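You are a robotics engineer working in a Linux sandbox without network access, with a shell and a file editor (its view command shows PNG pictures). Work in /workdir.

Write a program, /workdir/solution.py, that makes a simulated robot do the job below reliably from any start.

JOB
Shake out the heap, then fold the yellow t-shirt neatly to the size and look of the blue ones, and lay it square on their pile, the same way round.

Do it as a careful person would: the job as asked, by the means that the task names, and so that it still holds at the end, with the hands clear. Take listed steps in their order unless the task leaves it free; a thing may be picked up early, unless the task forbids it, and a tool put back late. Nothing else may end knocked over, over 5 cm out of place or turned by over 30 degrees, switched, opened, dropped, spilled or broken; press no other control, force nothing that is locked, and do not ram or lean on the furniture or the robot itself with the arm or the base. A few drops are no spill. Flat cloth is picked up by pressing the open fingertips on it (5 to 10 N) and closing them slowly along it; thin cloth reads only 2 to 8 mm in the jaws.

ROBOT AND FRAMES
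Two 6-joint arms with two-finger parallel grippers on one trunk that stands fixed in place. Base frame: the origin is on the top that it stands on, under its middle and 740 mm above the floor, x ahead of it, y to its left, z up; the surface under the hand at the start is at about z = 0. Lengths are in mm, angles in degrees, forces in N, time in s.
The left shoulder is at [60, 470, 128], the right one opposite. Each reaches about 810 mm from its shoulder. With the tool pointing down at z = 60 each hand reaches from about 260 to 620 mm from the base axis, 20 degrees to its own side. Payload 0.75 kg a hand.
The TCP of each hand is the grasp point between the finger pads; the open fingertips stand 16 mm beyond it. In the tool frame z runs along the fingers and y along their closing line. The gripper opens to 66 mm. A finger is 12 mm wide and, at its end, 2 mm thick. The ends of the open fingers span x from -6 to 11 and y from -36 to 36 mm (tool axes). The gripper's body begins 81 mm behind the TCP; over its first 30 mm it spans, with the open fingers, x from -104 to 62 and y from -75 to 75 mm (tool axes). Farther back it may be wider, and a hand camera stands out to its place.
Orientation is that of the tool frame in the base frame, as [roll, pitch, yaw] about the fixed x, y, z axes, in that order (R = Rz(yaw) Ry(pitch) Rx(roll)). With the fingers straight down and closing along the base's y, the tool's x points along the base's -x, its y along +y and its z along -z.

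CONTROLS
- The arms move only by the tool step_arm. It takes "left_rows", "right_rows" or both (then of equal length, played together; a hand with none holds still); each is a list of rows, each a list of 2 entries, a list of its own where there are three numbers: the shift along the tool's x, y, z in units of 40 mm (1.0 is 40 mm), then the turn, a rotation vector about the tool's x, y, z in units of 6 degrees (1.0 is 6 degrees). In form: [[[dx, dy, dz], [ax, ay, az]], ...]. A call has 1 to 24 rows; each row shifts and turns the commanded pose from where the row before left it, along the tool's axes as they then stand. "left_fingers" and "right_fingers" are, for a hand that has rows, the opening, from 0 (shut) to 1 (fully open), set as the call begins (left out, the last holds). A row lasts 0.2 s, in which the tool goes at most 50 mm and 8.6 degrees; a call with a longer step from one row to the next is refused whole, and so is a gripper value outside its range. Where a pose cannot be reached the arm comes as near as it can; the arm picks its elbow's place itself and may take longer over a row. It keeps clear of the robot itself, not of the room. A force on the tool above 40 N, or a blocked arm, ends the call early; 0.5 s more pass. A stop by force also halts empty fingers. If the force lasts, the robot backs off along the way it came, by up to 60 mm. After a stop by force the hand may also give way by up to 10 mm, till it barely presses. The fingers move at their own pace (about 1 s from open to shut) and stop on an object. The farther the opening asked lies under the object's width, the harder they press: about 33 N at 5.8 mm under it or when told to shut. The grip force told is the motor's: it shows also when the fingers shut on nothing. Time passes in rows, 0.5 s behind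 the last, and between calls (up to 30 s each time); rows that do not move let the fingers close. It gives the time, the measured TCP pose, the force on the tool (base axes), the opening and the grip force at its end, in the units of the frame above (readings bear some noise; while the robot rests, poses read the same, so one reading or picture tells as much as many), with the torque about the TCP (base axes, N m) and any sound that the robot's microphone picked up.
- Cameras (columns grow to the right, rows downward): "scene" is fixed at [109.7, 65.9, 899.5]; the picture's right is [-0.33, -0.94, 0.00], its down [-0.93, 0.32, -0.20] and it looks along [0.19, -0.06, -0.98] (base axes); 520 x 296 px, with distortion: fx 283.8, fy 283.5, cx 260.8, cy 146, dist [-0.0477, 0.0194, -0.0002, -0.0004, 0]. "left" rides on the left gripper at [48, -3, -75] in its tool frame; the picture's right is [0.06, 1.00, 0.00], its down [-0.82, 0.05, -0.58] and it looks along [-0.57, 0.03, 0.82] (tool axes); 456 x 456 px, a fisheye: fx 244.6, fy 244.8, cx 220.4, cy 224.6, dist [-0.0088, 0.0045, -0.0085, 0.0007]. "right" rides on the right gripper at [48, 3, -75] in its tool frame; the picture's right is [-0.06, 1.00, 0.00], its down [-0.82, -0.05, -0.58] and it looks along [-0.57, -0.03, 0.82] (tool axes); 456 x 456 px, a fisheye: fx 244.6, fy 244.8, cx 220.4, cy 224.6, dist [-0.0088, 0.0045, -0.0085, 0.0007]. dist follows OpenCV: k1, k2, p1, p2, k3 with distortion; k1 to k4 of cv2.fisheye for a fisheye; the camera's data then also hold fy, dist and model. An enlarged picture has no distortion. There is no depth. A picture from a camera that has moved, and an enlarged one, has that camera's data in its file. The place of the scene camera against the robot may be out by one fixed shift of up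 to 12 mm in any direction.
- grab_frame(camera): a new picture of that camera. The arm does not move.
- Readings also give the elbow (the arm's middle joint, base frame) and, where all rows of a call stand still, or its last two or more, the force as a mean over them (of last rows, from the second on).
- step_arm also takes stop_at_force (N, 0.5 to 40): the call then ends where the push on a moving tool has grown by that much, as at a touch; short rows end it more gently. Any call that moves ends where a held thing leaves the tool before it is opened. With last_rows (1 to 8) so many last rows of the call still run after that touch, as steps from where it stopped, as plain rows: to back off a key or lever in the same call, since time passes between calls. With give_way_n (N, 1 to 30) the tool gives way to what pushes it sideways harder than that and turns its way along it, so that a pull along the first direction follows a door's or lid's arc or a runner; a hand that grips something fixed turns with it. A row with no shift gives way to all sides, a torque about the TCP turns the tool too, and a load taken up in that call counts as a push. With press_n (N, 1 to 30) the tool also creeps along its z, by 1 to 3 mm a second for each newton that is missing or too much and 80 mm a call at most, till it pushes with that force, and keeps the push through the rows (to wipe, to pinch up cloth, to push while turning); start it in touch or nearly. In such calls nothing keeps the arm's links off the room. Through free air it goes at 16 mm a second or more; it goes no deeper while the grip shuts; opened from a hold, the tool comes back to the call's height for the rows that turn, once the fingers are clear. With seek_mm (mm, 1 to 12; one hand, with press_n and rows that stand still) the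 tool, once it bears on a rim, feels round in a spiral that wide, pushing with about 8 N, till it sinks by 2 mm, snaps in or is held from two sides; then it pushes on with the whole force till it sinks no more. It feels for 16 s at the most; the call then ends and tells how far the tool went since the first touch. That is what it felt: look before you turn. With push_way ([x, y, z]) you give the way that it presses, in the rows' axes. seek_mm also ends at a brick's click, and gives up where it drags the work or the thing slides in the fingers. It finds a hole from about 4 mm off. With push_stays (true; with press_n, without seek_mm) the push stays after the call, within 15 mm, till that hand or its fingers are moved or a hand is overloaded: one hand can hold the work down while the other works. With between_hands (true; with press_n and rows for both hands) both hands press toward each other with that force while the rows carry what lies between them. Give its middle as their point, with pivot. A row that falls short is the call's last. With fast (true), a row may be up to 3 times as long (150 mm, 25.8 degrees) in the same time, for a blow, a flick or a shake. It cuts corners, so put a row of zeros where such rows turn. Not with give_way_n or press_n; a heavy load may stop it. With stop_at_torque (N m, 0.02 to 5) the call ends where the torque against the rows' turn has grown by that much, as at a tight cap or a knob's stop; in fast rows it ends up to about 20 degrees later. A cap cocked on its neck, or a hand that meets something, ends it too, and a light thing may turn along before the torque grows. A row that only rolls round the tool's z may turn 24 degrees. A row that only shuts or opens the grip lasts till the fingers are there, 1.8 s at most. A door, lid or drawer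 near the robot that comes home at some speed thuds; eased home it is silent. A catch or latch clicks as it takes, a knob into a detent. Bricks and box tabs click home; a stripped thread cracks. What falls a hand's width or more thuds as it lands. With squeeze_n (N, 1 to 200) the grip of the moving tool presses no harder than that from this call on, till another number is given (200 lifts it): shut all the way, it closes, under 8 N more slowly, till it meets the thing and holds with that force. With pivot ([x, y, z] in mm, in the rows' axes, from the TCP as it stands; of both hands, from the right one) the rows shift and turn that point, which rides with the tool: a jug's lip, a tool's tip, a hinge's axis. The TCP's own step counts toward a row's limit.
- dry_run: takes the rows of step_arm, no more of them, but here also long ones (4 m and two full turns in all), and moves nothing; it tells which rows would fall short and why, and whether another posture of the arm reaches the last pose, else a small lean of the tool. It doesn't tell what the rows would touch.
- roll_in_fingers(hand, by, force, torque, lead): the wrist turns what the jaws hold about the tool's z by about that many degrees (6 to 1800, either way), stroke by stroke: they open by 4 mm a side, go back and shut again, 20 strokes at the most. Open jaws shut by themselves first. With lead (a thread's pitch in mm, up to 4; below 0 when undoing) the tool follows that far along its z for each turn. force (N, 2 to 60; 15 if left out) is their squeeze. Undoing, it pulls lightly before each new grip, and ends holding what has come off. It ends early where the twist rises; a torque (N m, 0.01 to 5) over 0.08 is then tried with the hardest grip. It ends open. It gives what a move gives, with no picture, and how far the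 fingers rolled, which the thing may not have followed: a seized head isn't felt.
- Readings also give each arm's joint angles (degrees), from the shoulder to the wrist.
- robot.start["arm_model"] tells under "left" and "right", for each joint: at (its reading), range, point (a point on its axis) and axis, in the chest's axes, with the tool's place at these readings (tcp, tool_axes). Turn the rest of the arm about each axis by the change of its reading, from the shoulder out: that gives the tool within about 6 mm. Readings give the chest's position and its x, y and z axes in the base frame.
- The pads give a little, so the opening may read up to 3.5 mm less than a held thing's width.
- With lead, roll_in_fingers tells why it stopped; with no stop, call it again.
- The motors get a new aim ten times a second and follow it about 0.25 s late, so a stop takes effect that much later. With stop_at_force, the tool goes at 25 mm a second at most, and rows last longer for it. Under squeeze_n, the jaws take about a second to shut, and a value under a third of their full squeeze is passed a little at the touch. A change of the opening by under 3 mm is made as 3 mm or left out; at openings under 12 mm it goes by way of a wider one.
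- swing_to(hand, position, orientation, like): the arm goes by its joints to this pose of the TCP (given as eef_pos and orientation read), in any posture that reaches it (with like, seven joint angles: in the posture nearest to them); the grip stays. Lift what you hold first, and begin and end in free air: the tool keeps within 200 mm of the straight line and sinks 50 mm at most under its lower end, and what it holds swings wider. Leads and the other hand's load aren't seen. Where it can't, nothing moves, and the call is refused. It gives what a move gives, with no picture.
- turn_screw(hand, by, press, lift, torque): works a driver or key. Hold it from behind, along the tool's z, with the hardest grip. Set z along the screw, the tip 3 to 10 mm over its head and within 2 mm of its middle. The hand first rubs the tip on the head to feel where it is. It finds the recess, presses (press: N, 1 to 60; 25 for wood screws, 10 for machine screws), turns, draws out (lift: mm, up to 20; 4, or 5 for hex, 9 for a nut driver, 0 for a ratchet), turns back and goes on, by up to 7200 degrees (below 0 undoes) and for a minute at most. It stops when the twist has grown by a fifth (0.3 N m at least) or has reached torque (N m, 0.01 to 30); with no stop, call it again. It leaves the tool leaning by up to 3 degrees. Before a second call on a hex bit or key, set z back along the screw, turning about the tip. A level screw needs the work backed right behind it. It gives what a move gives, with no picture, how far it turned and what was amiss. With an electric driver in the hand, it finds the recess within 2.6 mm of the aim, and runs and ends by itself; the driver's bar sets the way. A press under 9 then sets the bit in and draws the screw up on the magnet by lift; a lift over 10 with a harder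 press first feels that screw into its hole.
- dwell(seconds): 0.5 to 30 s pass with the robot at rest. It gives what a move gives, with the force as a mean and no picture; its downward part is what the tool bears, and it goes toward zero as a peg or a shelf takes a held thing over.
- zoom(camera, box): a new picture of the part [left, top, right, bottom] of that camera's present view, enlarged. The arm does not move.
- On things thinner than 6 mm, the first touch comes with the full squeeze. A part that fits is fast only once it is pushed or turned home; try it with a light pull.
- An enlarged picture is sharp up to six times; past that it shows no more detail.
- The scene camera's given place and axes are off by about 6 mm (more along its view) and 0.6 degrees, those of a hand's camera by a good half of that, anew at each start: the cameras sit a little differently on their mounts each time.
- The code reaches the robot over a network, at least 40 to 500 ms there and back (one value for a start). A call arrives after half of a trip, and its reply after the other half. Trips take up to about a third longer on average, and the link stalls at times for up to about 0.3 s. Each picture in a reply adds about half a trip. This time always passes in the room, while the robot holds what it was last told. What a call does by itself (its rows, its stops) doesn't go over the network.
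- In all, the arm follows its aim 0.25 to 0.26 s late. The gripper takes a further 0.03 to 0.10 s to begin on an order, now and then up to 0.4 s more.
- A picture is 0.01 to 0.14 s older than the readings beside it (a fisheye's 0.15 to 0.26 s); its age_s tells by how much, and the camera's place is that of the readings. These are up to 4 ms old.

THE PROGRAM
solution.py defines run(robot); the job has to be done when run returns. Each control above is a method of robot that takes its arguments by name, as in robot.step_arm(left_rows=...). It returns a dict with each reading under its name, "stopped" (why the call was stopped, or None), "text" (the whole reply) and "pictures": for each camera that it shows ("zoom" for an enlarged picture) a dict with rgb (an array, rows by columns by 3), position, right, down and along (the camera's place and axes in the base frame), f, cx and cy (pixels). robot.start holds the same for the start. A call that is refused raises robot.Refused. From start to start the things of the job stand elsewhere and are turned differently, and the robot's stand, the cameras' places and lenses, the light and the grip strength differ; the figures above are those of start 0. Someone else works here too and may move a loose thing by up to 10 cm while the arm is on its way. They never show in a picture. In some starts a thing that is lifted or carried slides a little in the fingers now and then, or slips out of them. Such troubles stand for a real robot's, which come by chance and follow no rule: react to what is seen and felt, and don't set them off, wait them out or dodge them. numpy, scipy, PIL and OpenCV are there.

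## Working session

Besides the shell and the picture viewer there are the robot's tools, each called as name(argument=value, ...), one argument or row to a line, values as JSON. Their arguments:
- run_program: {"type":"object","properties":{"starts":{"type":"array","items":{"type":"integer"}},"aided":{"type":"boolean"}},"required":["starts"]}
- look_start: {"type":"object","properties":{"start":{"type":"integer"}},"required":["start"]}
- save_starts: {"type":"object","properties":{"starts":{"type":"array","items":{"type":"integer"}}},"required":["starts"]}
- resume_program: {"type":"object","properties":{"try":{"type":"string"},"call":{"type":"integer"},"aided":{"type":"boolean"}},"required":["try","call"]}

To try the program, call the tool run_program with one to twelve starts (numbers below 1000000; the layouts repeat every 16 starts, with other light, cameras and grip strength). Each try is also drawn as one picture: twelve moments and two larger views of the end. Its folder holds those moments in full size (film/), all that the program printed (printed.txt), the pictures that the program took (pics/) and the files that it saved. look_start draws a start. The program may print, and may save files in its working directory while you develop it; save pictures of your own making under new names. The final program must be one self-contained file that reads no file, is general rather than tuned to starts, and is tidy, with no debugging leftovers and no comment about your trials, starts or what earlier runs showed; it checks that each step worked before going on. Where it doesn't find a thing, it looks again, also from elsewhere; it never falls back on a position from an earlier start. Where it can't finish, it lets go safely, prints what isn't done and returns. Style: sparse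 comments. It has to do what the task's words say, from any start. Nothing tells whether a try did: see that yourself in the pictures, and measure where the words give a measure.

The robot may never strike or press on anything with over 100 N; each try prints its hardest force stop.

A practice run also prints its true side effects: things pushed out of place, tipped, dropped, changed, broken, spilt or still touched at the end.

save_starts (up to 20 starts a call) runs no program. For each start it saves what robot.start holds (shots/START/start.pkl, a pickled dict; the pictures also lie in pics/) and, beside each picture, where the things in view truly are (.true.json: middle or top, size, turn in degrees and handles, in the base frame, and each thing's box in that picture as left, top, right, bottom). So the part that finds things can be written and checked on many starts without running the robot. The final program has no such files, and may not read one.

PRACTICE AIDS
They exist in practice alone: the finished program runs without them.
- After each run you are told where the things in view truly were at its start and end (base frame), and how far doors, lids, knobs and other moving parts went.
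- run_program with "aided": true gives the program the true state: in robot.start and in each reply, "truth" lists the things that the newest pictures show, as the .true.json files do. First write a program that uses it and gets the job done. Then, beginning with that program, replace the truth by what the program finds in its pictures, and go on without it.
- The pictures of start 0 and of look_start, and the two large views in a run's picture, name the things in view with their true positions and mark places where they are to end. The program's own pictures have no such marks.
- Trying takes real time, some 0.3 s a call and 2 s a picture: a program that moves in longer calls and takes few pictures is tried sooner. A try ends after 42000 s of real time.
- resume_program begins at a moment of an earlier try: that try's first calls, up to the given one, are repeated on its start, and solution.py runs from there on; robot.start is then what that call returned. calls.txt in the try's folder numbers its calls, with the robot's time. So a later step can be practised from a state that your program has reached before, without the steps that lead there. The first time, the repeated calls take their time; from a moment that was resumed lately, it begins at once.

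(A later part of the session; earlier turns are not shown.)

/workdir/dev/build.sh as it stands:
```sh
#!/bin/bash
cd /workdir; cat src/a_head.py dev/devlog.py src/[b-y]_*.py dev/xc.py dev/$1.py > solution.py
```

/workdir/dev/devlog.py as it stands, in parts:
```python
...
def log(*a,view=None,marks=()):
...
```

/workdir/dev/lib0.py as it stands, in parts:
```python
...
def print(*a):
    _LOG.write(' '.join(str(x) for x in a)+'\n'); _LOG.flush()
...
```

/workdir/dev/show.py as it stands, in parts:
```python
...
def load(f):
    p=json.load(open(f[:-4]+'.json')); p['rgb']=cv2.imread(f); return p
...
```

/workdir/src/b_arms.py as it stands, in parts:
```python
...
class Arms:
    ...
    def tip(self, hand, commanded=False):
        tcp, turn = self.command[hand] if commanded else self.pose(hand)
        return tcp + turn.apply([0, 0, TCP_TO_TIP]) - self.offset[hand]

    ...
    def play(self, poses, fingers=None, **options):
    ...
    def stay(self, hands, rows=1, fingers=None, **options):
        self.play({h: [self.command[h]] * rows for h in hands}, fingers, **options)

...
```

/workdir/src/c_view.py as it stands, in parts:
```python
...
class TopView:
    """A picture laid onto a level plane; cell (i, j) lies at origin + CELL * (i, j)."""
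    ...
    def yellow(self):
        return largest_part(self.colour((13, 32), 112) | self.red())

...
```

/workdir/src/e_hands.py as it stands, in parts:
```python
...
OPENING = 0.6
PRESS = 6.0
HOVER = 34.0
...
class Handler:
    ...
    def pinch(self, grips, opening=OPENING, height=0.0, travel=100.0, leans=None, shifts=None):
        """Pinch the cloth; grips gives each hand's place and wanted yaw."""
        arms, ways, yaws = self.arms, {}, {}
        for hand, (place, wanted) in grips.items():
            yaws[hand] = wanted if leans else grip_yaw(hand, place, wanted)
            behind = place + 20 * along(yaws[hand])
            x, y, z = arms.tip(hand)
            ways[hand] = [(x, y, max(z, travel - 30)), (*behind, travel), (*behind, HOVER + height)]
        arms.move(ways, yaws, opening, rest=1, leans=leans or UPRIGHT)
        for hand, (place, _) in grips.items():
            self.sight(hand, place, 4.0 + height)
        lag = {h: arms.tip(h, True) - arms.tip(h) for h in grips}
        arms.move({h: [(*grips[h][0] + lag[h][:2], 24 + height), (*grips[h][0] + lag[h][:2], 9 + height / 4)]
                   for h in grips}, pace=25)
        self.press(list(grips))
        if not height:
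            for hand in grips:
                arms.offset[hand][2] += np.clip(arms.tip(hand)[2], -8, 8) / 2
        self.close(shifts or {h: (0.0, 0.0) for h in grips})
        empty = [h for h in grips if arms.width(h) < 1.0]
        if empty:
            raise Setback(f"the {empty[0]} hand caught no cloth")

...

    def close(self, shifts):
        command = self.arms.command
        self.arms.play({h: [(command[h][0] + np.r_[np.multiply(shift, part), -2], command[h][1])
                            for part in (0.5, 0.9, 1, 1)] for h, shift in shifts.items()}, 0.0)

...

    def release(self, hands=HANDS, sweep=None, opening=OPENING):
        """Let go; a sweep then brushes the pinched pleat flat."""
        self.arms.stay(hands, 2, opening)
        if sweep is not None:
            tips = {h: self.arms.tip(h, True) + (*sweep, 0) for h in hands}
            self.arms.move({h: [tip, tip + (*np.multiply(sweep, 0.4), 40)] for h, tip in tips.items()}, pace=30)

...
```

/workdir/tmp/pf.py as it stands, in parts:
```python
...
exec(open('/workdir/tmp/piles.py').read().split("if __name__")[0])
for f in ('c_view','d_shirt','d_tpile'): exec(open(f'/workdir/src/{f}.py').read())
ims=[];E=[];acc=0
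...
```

View /workdir/runs/025_start12/film.png

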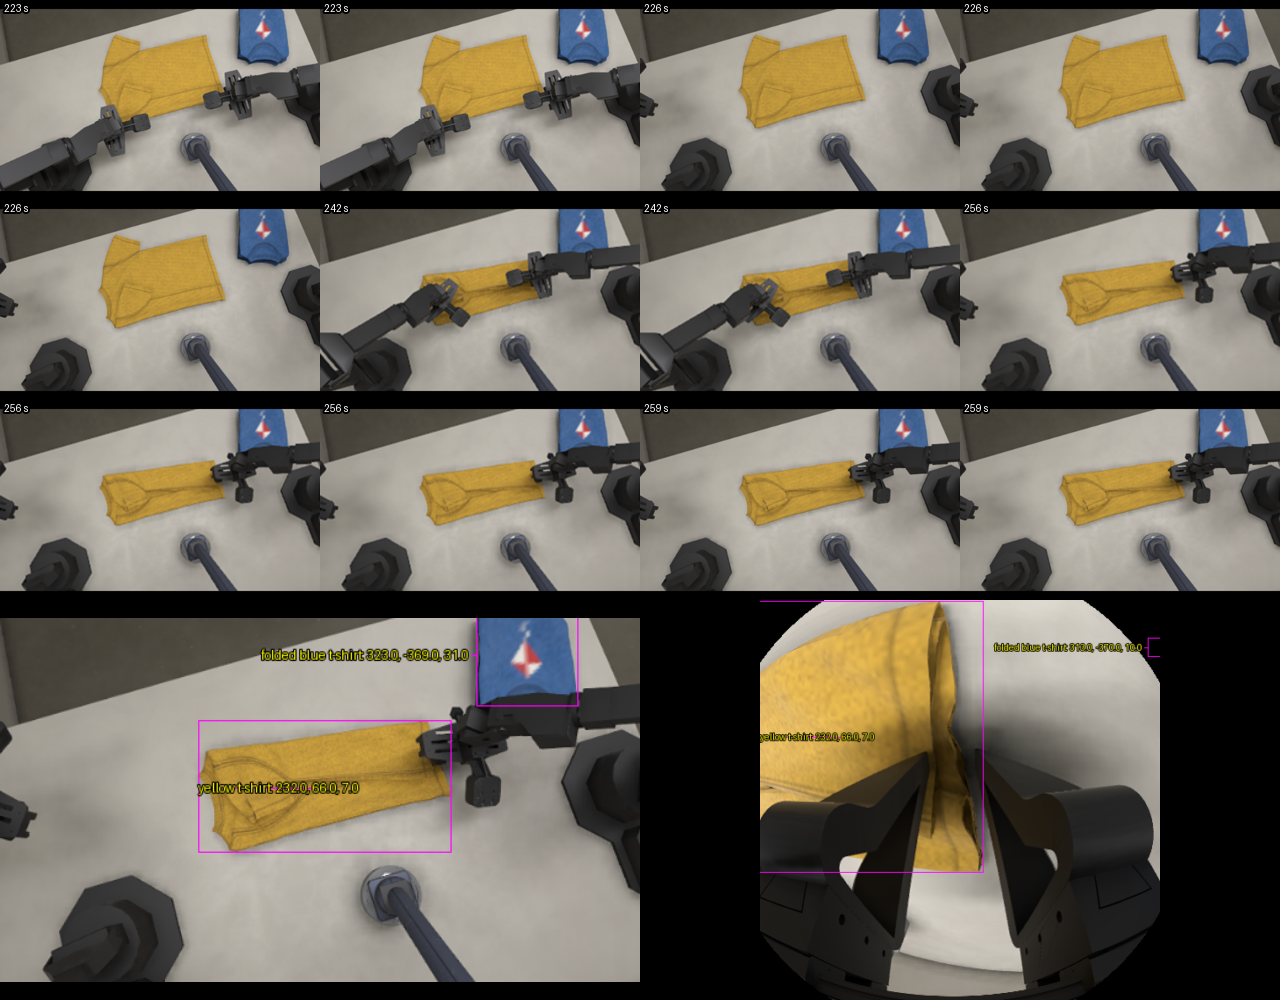

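View /workdir/tmp/m.png

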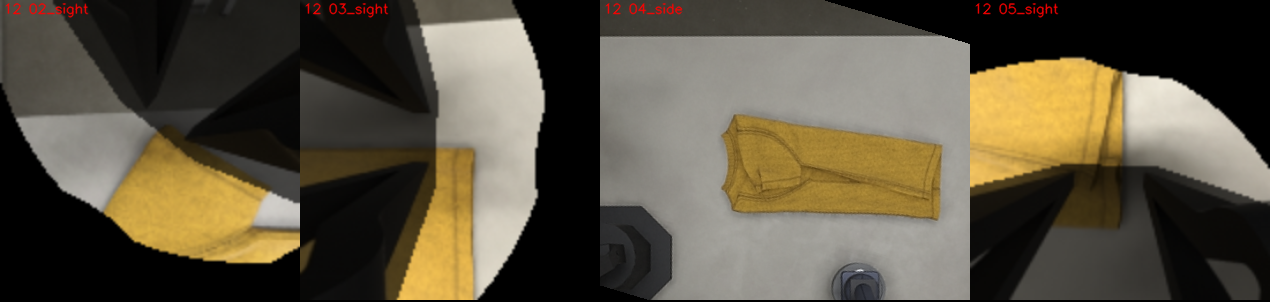

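```bash
cd /workdir; python3 - <<'E'
s=open('src/e_hands.py').read()
a=s.index('    def close(self'); b=s.index('    def release(self')
s=s[:a]+'''    def close(self, shifts, push):
        arms = self.arms
        try:
            arms.play({h: [(arms.command[h][0] + np.r_[np.multiply(shift, part), 0], arms.command[h][1])
                           for part in (0.3, 0.6, 0.85, 1, 1)] for h, shift in shifts.items()}, 0.0, press_n=push)
        except Setback:
            log("close stopped")
            arms.stay(list(shifts), 4, 0.0)

    def press(self, hands, push):
        arms = self.arms
        for rows in (4, 3, 3, 4):
            before = {h: arms.tip(h)[2] for h in hands}
            arms.stay(hands, rows, press_n=push)
            if all(arms.readings[h + "_force"][2] > push + 2 or before[h] - arms.tip(h)[2] < 2 for h in hands):
                return

'''+s[b:]
s=s.replace("self.press(list(grips))","self.press(list(grips), LIGHT_PRESS if leans else PRESS)")
s=s.replace("self.close(shifts or {h: (0.0, 0.0) for h in grips})","self.close(shifts or {h: (0.0, 0.0) for h in grips}, LIGHT_PRESS if shifts else PRESS)")
s=s.replace("PRESS = 6.0","PRESS, LIGHT_PRESS = 6.0, 3.0")
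open('src/e_hands.py','w').write(s)
E
dev/build.sh x10; SCENE=/workdir/runs/021_start12:1 python3 dev/mock.py 12 22:12:1 22:12:4 24:12:9 24:12:9
```

```text
mock done 29 calls 68 s; cpu 1.0
```

resume_program(
  try="runs/018_start12",
  call=110,
  aided=true,
)

```text
start 12: the program ran to its end; ended at 314 s after 51 calls; force stops 0; side effects: none; picture: runs/026_start12/film.png
truly, at the start (base frame, mm): yellow t-shirt middle [224.0, 17.0, 32.0], its own corners (two of the hem, then the upper outer ends) [[220.0, 96.0, 1.0], [228.0, 24.0, 1.0], [126.0, -32.0, 1.0], [301.0, 72.0, 1.0]], the middle of its top edge [202.0, -67.0, 5.0], 21% lying open; folded blue t-shirt middle [323.0, -369.0, 31.0], turned 72.0 degrees; folded blue t-shirt middle [313.0, -370.0, 10.0], turned 69.0 degrees
truly, at the end (base frame, mm): yellow t-shirt middle [382.0, -289.0, 42.0], its own corners (two of the hem, then the upper outer ends) [[379.0, -169.0, 27.0], [379.0, -162.0, 19.0], [360.0, -336.0, 63.0], [334.0, -310.0, 43.0]], the middle of its top edge [273.0, -363.0, 51.0], 27% lying open; folded blue t-shirt middle [323.0, -370.0, 31.0], turned 70.0 degrees; folded blue t-shirt middle [313.0, -370.0, 10.0], turned 69.0 degrees
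```

```bash
cd /workdir; cut -c1-260 runs/026_start12/log.txt | sed -n 4,90p; python3 dev/vs.py 26 all 'side|half|laid|end|pile|grip|drag|up' 300
```

```text
  [3 t=230.6 +2] 11r  L[482 161  56] F[0 0 2] w29.6 g0.1 R[ 397 -146   58] F[1 0 3] w30.0 g0.0 
<v02> sight left [466. 169.] [-2.  2.] 0.993 [0.  3.  3.9]
<v03> sight right [ 381. -154.] [2. 2.] 0.983 [ 9.  -5.   2.6]
  [6 t=233.1 +3] 2r  L[468 172  22] F[ 7 -5 -1] w29.6 g0.1 R[ 385 -158   27] F[3 3 0] w30.0 g0.2 
  [7 t=234.8 +10] 4r P L[470 170  20] F[ 5 -3  7] w29.6 g0.0 R[ 386 -156   20] F[0 1 3] w30.0 g0.1 
  [8 t=236.2 +12] 3r P L[470 170  20] F[ 4 -3  8] w29.6 g0.0 R[ 386 -156   19] F[-2  0  9] w30.1 g0.3 
  [9 t=238.1 +16] 5r P L[464 162  20] F[2 0 4] w1.9 g33.5 R[ 378 -159   18] F[6 4 6] w2.2 g33.2 
  [10 t=241.6 +27] 13r  L[209 195  34] F[ 0 -1  3] w1.8 g32.6 R[ 202 -136   37] F[1 0 2] w2.2 g32.6 
  [11 t=243.2 +12] 2r  L[208 195  32] F[ 0 -1  3] w22.8 g0.1 R[ 202 -137   36] F[1 0 3] w23.2 g0.0 
  [12 t=244.8 +10] 3r  L[189 228  66] F[ 1  0 -3] w22.8 g0.0 R[ 167 -141   64] F[ 1  0 -3] w23.2 g0.0 
  [13 t=248.5 +7] 14r  L[267 498 182] F[-3  0 -3] w22.8 g0.1 R[ 267 -505  224] F[-3  0 -3] w23.2 g0.0 
<v04> side area 689
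    truth {'own_corners': [[190, -145, 18], [203, -164, 10], [287, 169, 11], [198, 195, 11]], 'neck': [253, 257, 2], 'lies_open': 0.47, 'top_z': 53, 'corners': [[329, 252, 2], [156, 249, 5], [140, -162, 5], [283, -163, 13]]}
strip [array([-92.,  88.]), array([-71.,  87.]), array([-56.,  87.])] 3.879133784736638 442.78939513179716
length 424.41275752027207
  [15 t=253.8 +3] 19r  R[ 192 -172   56] F[1 1 2] w44.2 g0.1 
<v05> sight right [ 210. -161.] [ 0. -6.] 0.989 [ 7.  -7.   2.7]
  [17 t=255.6 +3] 2r  R[ 212 -168   25] F[-3 -2  2] w44.2 g0.1 
  [18 t=257.3 +7] 4r P R[ 213 -166   20] F[-2 -2  2] w44.2 g0.0 
  [19 t=258.7 +5] 3r P R[ 214 -166   20] F[-3 -5 11] w44.5 g1.2 
  [20 t=260.6 +13] 5r P R[ 219 -146   18] F[-2 -5  5] w2.2 g33.0 
  [22 t=263.4 +18] 7r  R[ 217 -254  178] F[-1  0 -4] w2.2 g33.1 
<v07> dragged area 669
    truth {'own_corners': [[182, -227, 160], [198, -235, 173], [275, 9, 11], [184, 31, 11]], 'neck': [238, 96, 2], 'lies_open': 0.39, 'top_z': 173, 'corners': [[265, -278, 143], [314, 93, 2], [141, 85, 5], [167, -280, 144]]}
neck [222.  91.]
  [24 t=267.6 +30] 13r  R[230  62  37] F[ -2 -11   0] w2.2 g33.2 
  [25 t=269.1 +13] 2r  R[230  63  37] F[-2 -7  1] w26.2 g0.2 
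  [26 t=270.6 +13] 3r  R[228  99  59] F[ 2  1 -2] w26.2 g0.0 
  [27 t=275.3 +4] 19r  R[ 272 -498  222] F[-3  1 -3] w26.2 g0.0 
<v08> half area 380
    truth {'own_corners': [[192, -4, 15], [201, 10, 17], [275, 16, 10], [186, 41, 11]], 'neck': [241, 104, 2], 'lies_open': 0.26, 'top_z': 54, 'corners': [[316, 99, 1], [145, 96, 5], [133, -103, 16], [298, -108, 16]]}
<v09> pile [ 314. -379.] -18 0.963 0.96 [(array([ 323., -369.,   31.]), -18.0), (array([ 313., -370.,   10.]), -21.0)]
pack [-88.  88.] 228.0 184.0 [222.  99.]
  [30 t=281.6 +4] 21r  R[197  91  51] F[  0 -14   0] w48.2 g0.0 
<v10> sight right [222.  89.] [-6.  4.] 0.959 [ 7.  -1.   2.7]
  [32 t=283.6 +6] 3r  R[220  88  23] F[-2 -8  2] w48.2 g0.5 
  [33 t=285.3 +19] 4r P R[224  91  18] F[-2  7  6] w48.2 g0.0 
  [34 t=287.2 +22] 5r P R[227  69  20] F[ 0 10  6] w1.6 g33.3 
  [36 t=290.5 +28] 9r  R[ 238 -109  254] F[ 0  0 -3] w1.6 g33.7 
<v13> up
  [39 t=296.0 +31] 17r  R[ 448 -418  261] F[-8  0 -4] w1.6 g33.0 
    truth {'own_corners': [[378, -168, 25], [378, -162, 18], [375, -337, 97], [335, -310, 43]], 'neck': [447, -421, 238], 'lies_open': 0.26, 'top_z': 250, 'corners': [[456, -420, 138], [433, -156, 17], [328, -144, 5], [332, -353, 68]]}
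  [42 t=300.3 +23] 11r  R[ 263 -357   77] F[1 0 2] w1.6 g33.6 
    truth {'own_corners': [[379, -168, 27], [379, -162, 19], [356, -336, 62], [334, -310, 43]], 'neck': [262, -357, 55], 'lies_open': 0.27, 'top_z': 92, 'corners': [[472, -207, 15], [350, -134, 8], [262, -357, 55], [376, -419, 53]]}
  [45 t=303.1 +18] 2r  R[ 262 -356   77] F[0 1 2] w29.6 g0.0 
  [46 t=305.4 +3] 7r  R[ 266 -358  224] F[-4 -1 -3] w29.6 g0.1 
  [47 t=307.5 +1] 6r  R[ 317 -113  233] F[-4 -6 -3] w29.6 g0.0 
<v16> laid [-76. -55.] [ 87. 161.] [(array([ 323., -370.,   31.]), -20.0), (array([ 313., -370.,   10.]), -21.0)]
    truth {'own_corners': [[379, -169, 27], [379, -162, 19], [360, -336, 63], [334, -310, 43]], 'neck': [273, -363, 51], 'lies_open': 0.27, 'top_z': 91, 'corners': [[474, -206, 10], [350, -134, 8], [268, -355, 53], [382, -419, 50]]}
  [49 t=311.4 +2] 12r  R[ 382 -395  278] F[5 2 3] w65.6 g0.0 
<v17> pile [ 330.48930846 -373.15484152] [ 0.94893085 -0.31548415]
    truth {'own_corners': [[379, -169, 27], [379, -162, 19], [360, -336, 63], [334, -310, 43]], 'neck': [273, -363, 51], 'lies_open': 0.27, 'top_z': 91, 'corners': [[474, -206, 10], [350, -134, 8], [268, -355, 53], [382, -419, 50]]}
  [51 t=314.1 +1] 6r  R[ 281 -508  224] F[4 1 2] w65.6 g0.0 
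(906, 1870, 3)
```

View /workdir/tmp/m.png

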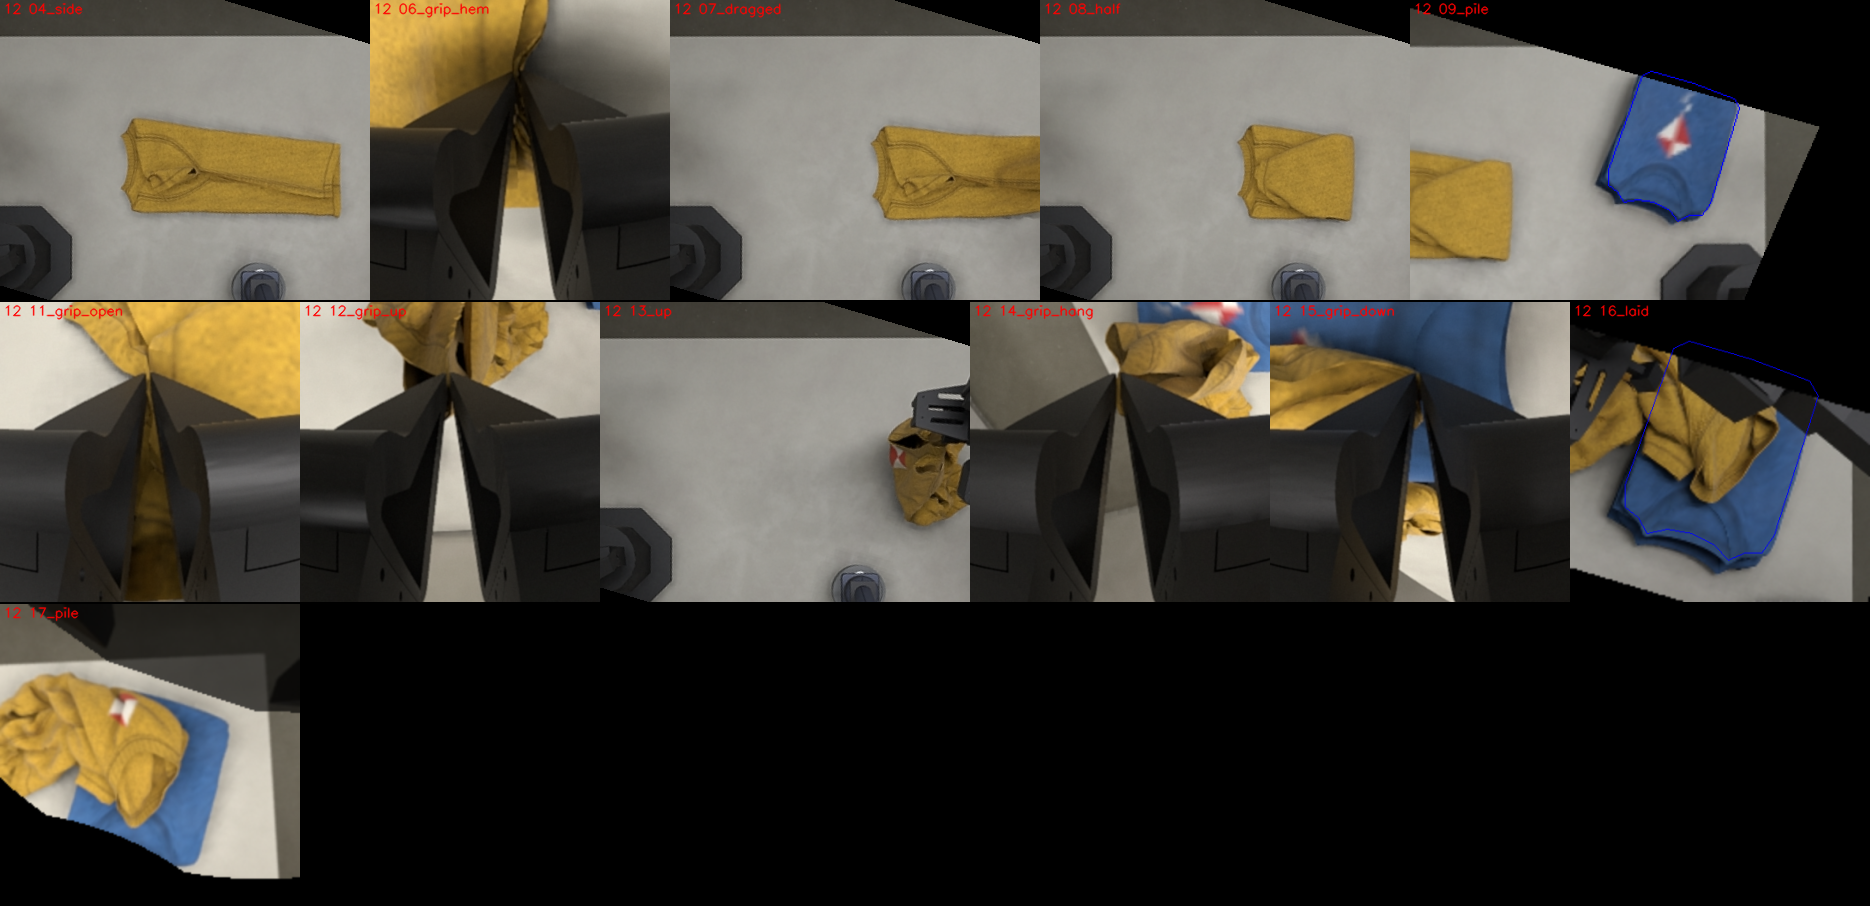

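View /workdir/runs/026_start12/film.png

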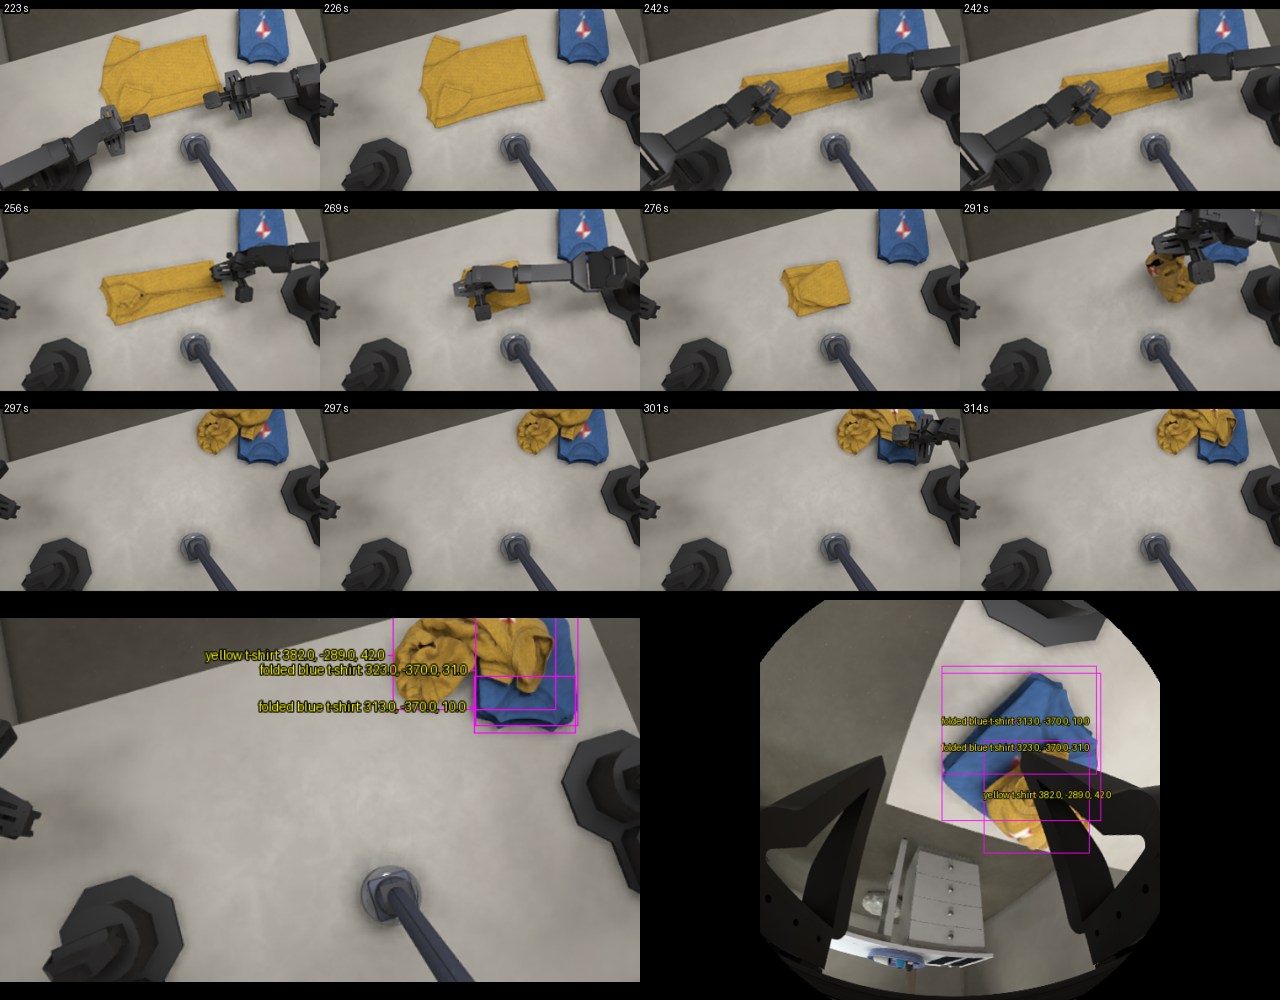

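```bash
cd /workdir; python3 - <<'E'
import pickle,cv2,numpy as np
ims=[]
for r in (20,21,22):
    R=pickle.load(open(f'runs/0{r}_start12/rec.pkl','rb'))
    print(r,[(x['n'],x['k'].get('camera'),x['name'][0]) for x in R])
E
ls runs/020_start12/pics runs/020_start12/film
```

```text
20 [(1, 'scene', 'g'), (2, 'scene', 'z'), (4, 'left', 'g'), (5, 'right', 'g'), (10, 'left', 'g'), (11, 'right', 'g'), (16, 'scene', 'z'), (18, 'left', 'g'), (19, 'right', 'g'), (24, 'left', 'g'), (25, 'right', 'g'), (32, 'scene', 'z'), (34, 'right', 'g'), (38, 'right', 'g'), (41, 'scene', 'g'), (42, 'right', 'g'), (47, 'right', 'g')]
21 [(1, 'scene', 'g'), (2, 'scene', 'z'), (4, 'left', 'g'), (5, 'right', 'g'), (14, 'scene', 'z'), (16, 'left', 'g'), (17, 'right', 'g'), (23, 'scene', 'z'), (29, 'scene', 'z'), (31, 'left', 'g'), (32, 'right', 'g'), (36, 'left', 'g'), (37, 'right', 'g'), (39, 'scene', 'g'), (41, 'scene', 'z'), (42, 'left', 'g'), (43, 'right', 'g'), (47, 'scene', 'z'), (52, 'right', 'g'), (54, 'scene', 'g')]
22 [(1, 'scene', 'g'), (2, 'scene', 'z'), (4, 'left', 'g'), (5, 'right', 'g'), (14, 'scene', 'z'), (16, 'left', 'g'), (17, 'right', 'g'), (22, 'scene', 'z'), (28, 'scene', 'z'), (29, 'scene', 'g'), (33, 'scene', 'g'), (34, 'scene', 'z'), (36, 'left', 'g'), (37, 'right', 'g'), (41, 'left', 'g'), (42, 'right', 'g'), (45, 'left', 'g'), (46, 'right', 'g'), (48, 'scene', 'g')]
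runs/020_start12/film:
00_107s.png
01_122s.png
02_129s.png
03_150s.png
04_167s.png
05_187s.png
06_198s.png
07_221s.png
08_238s.png
09_267s.png
10_282s.png
11_303s.png

runs/020_start12/pics:
141_scene.json
141_scene.png
142_zoom.json
142_zoom.png
144_left.json
144_left.png
145_right.json
145_right.png
150_left.json
150_left.png
152_right.json
152_right.png
157_zoom.json
157_zoom.png
160_left.json
160_left.png
161_right.json
161_right.png
166_left.json
166_left.png
167_right.json
167_right.png
175_zoom.json
175_zoom.png
177_right.json
177_right.png
182_right.json
182_right.png
185_scene.json
185_scene.png
186_right.json
186_right.png
191_right.json
191_right.png
```

View /workdir/runs/020_start12/film.png

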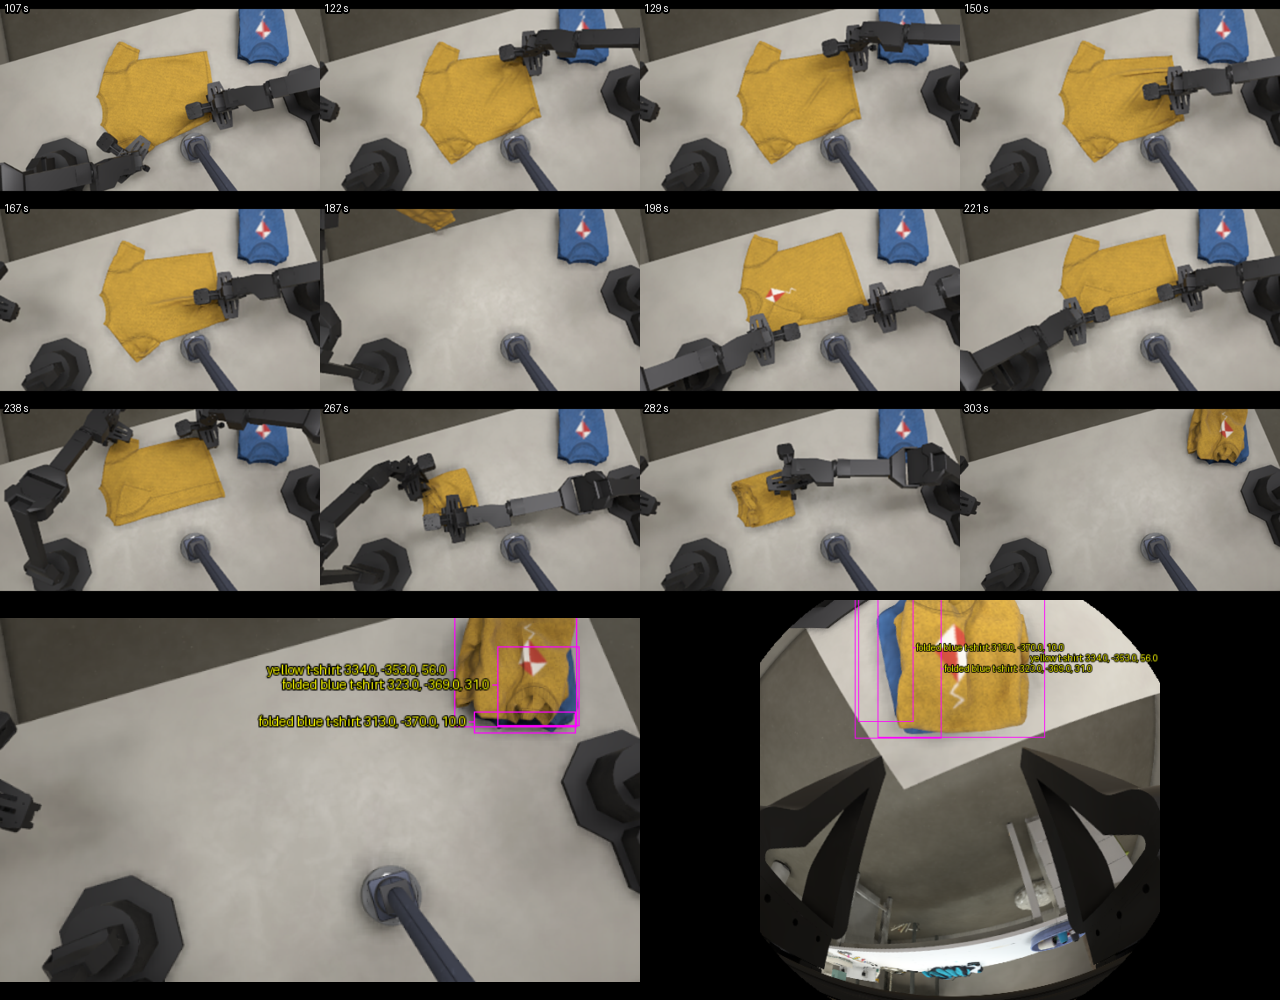

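```bash
cd /workdir; python3 - <<'E'
import pickle,cv2,numpy as np
ims=[]
for r,ns in ((20,(38,41,42,47)),(21,(39,41,42,43,47,52)),(22,(41,42,45,46,48))):
    R=pickle.load(open(f'runs/0{r}_start12/rec.pkl','rb'))
    for x in R:
        if x['n'] in ns:
            im=x['pic']['rgb'][...,::-1]
            if x['k'].get('camera')=='scene' and x['name'][0]=='g': im=im[0:170,250:420]
            elif x['name'][0]=='z': im=im[:im.shape[0]*3//4,-im.shape[0]*3//4:]
            else: im=im[:380,38:418]
            im=cv2.resize(im,(390,390),interpolation=cv2.INTER_CUBIC); cv2.putText(im,f"{r}:{x['n']} {x['k'].get('camera')}",(3,15),0,.55,(0,0,255),1,cv2.LINE_AA); ims.append(im)
while len(ims)%5: ims.append(np.zeros_like(ims[0]))
cv2.imwrite('tmp/m.png',np.vstack([np.hstack(ims[i:i+5]) for i in range(0,len(ims),5)]))
E
```

```text
(no output)
```

View /workdir/tmp/m.png

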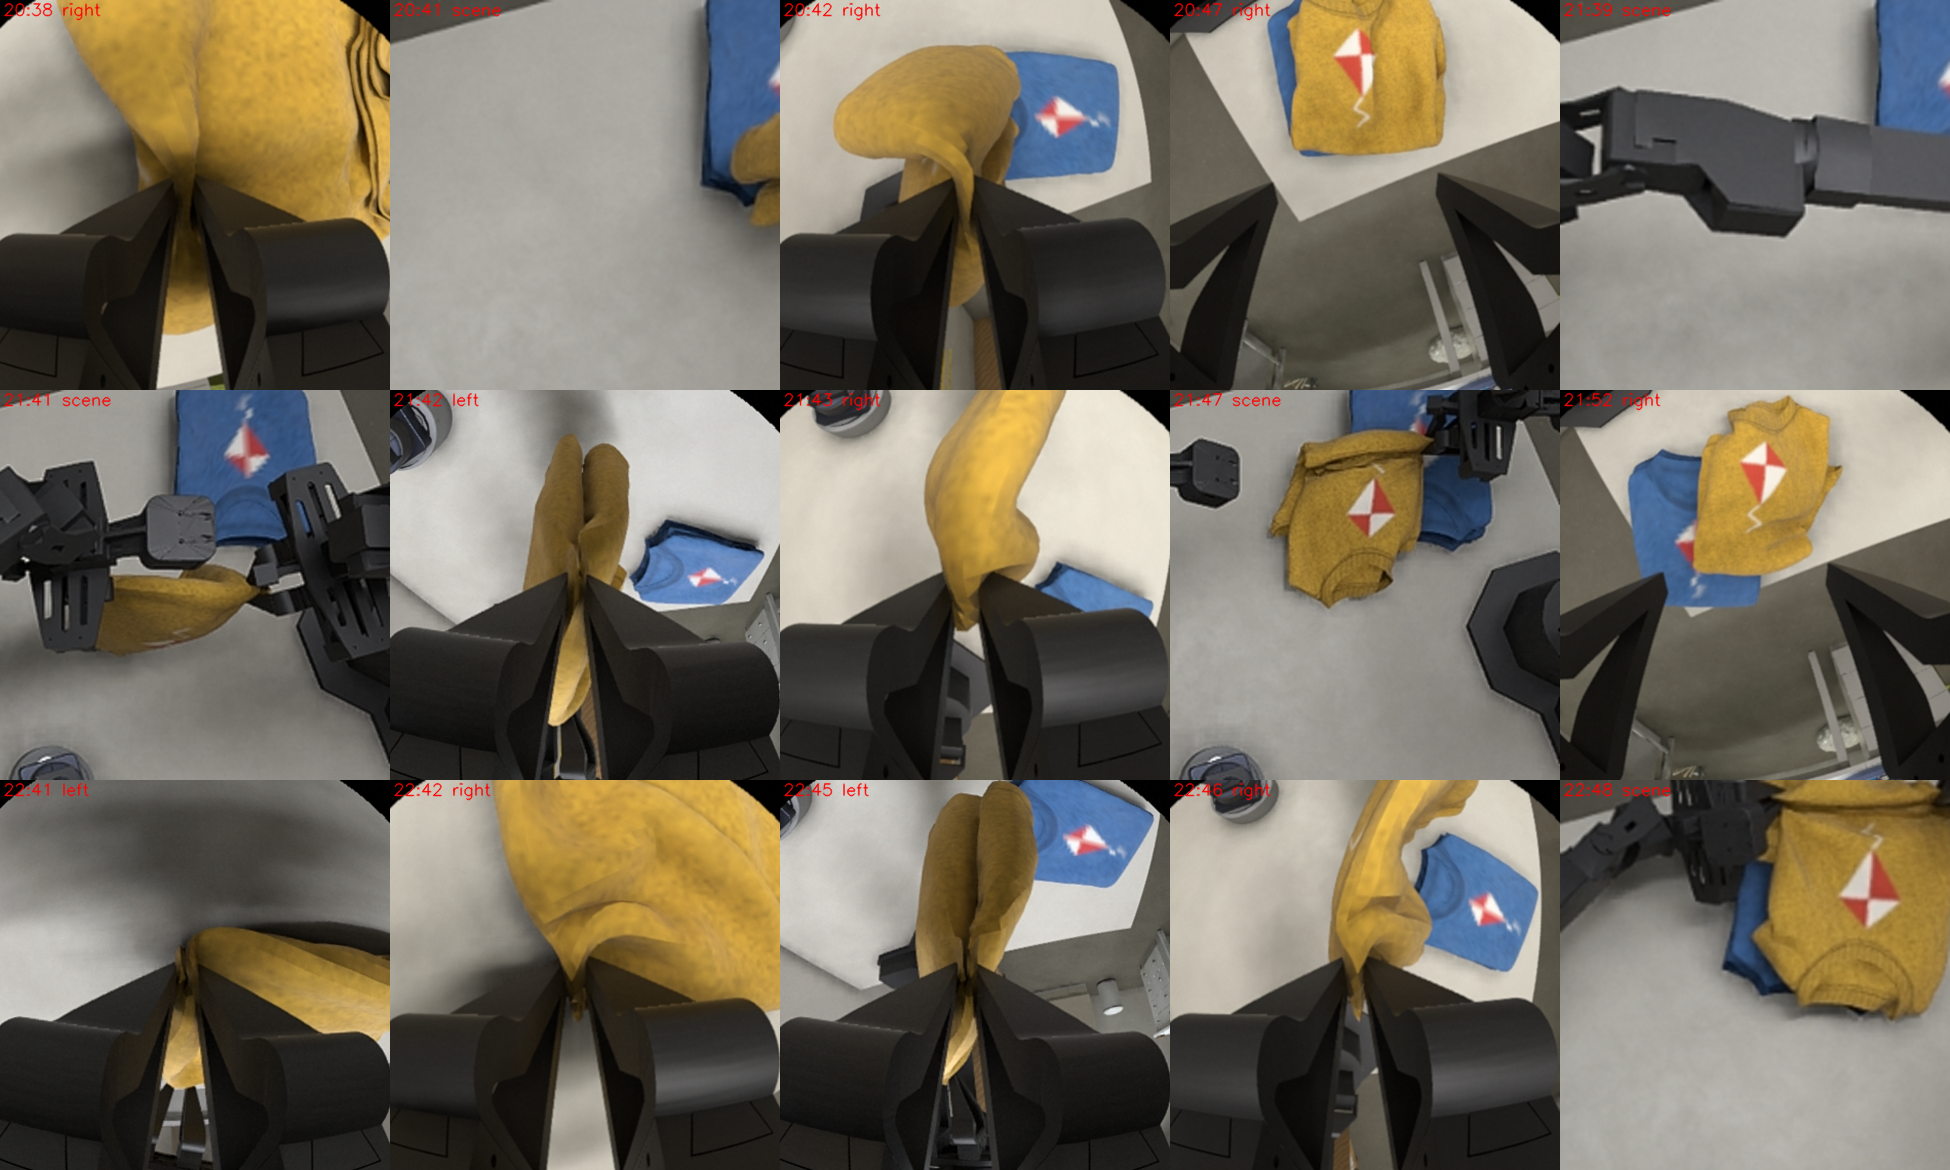

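```bash
cd /workdir; cat > dev/zoomv.py <<'E'
import sys,pickle,glob,cv2,numpy as np
for f in ('a_head','c_view'): exec(open(f'/workdir/src/{f}.py').read())
CELL=0.6
# usage: zoomv.py run:start:v[:half] ...   enlarged top views around the yellow shirt
ims=[]
for a in sys.argv[1:]:
    run,st,v,*r=a.split(':'); R=pickle.load(open('/workdir/runs/%03d_start%s/rec.pkl'%(int(run),st),'rb'))
    p=[x for x in R if x['v']==int(v)-1][-1]['pic']; V=TopView(p,(-50,600,-560,500),10.); c=V.places[V.yellow()]; c=(c.min(0)+c.max(0))/2; h=int(r[0]) if r else 140
    im=TopView(p,(c[0]-h,c[0]+h,c[1]-h,c[1]+h),10.).rgb[::-1,::-1,::-1]; im=cv2.resize(im,(480,480),interpolation=cv2.INTER_AREA); cv2.putText(im,a,(3,15),0,.55,(0,0,255),1,cv2.LINE_AA); ims.append(im)
n=min(4,len(ims))
while len(ims)%n: ims.append(np.zeros_like(ims[0]))
cv2.imwrite('/workdir/tmp/m.png',np.vstack([np.hstack(ims[i:i+n]) for i in range(0,len(ims),n)]))
E
python3 dev/zoomv.py 26:12:8 20:12:11 21:12:8 22:12:8 23:12:7 24:12:9 26:12:4:230 22:12:4:230
```

```text
(no output)
```

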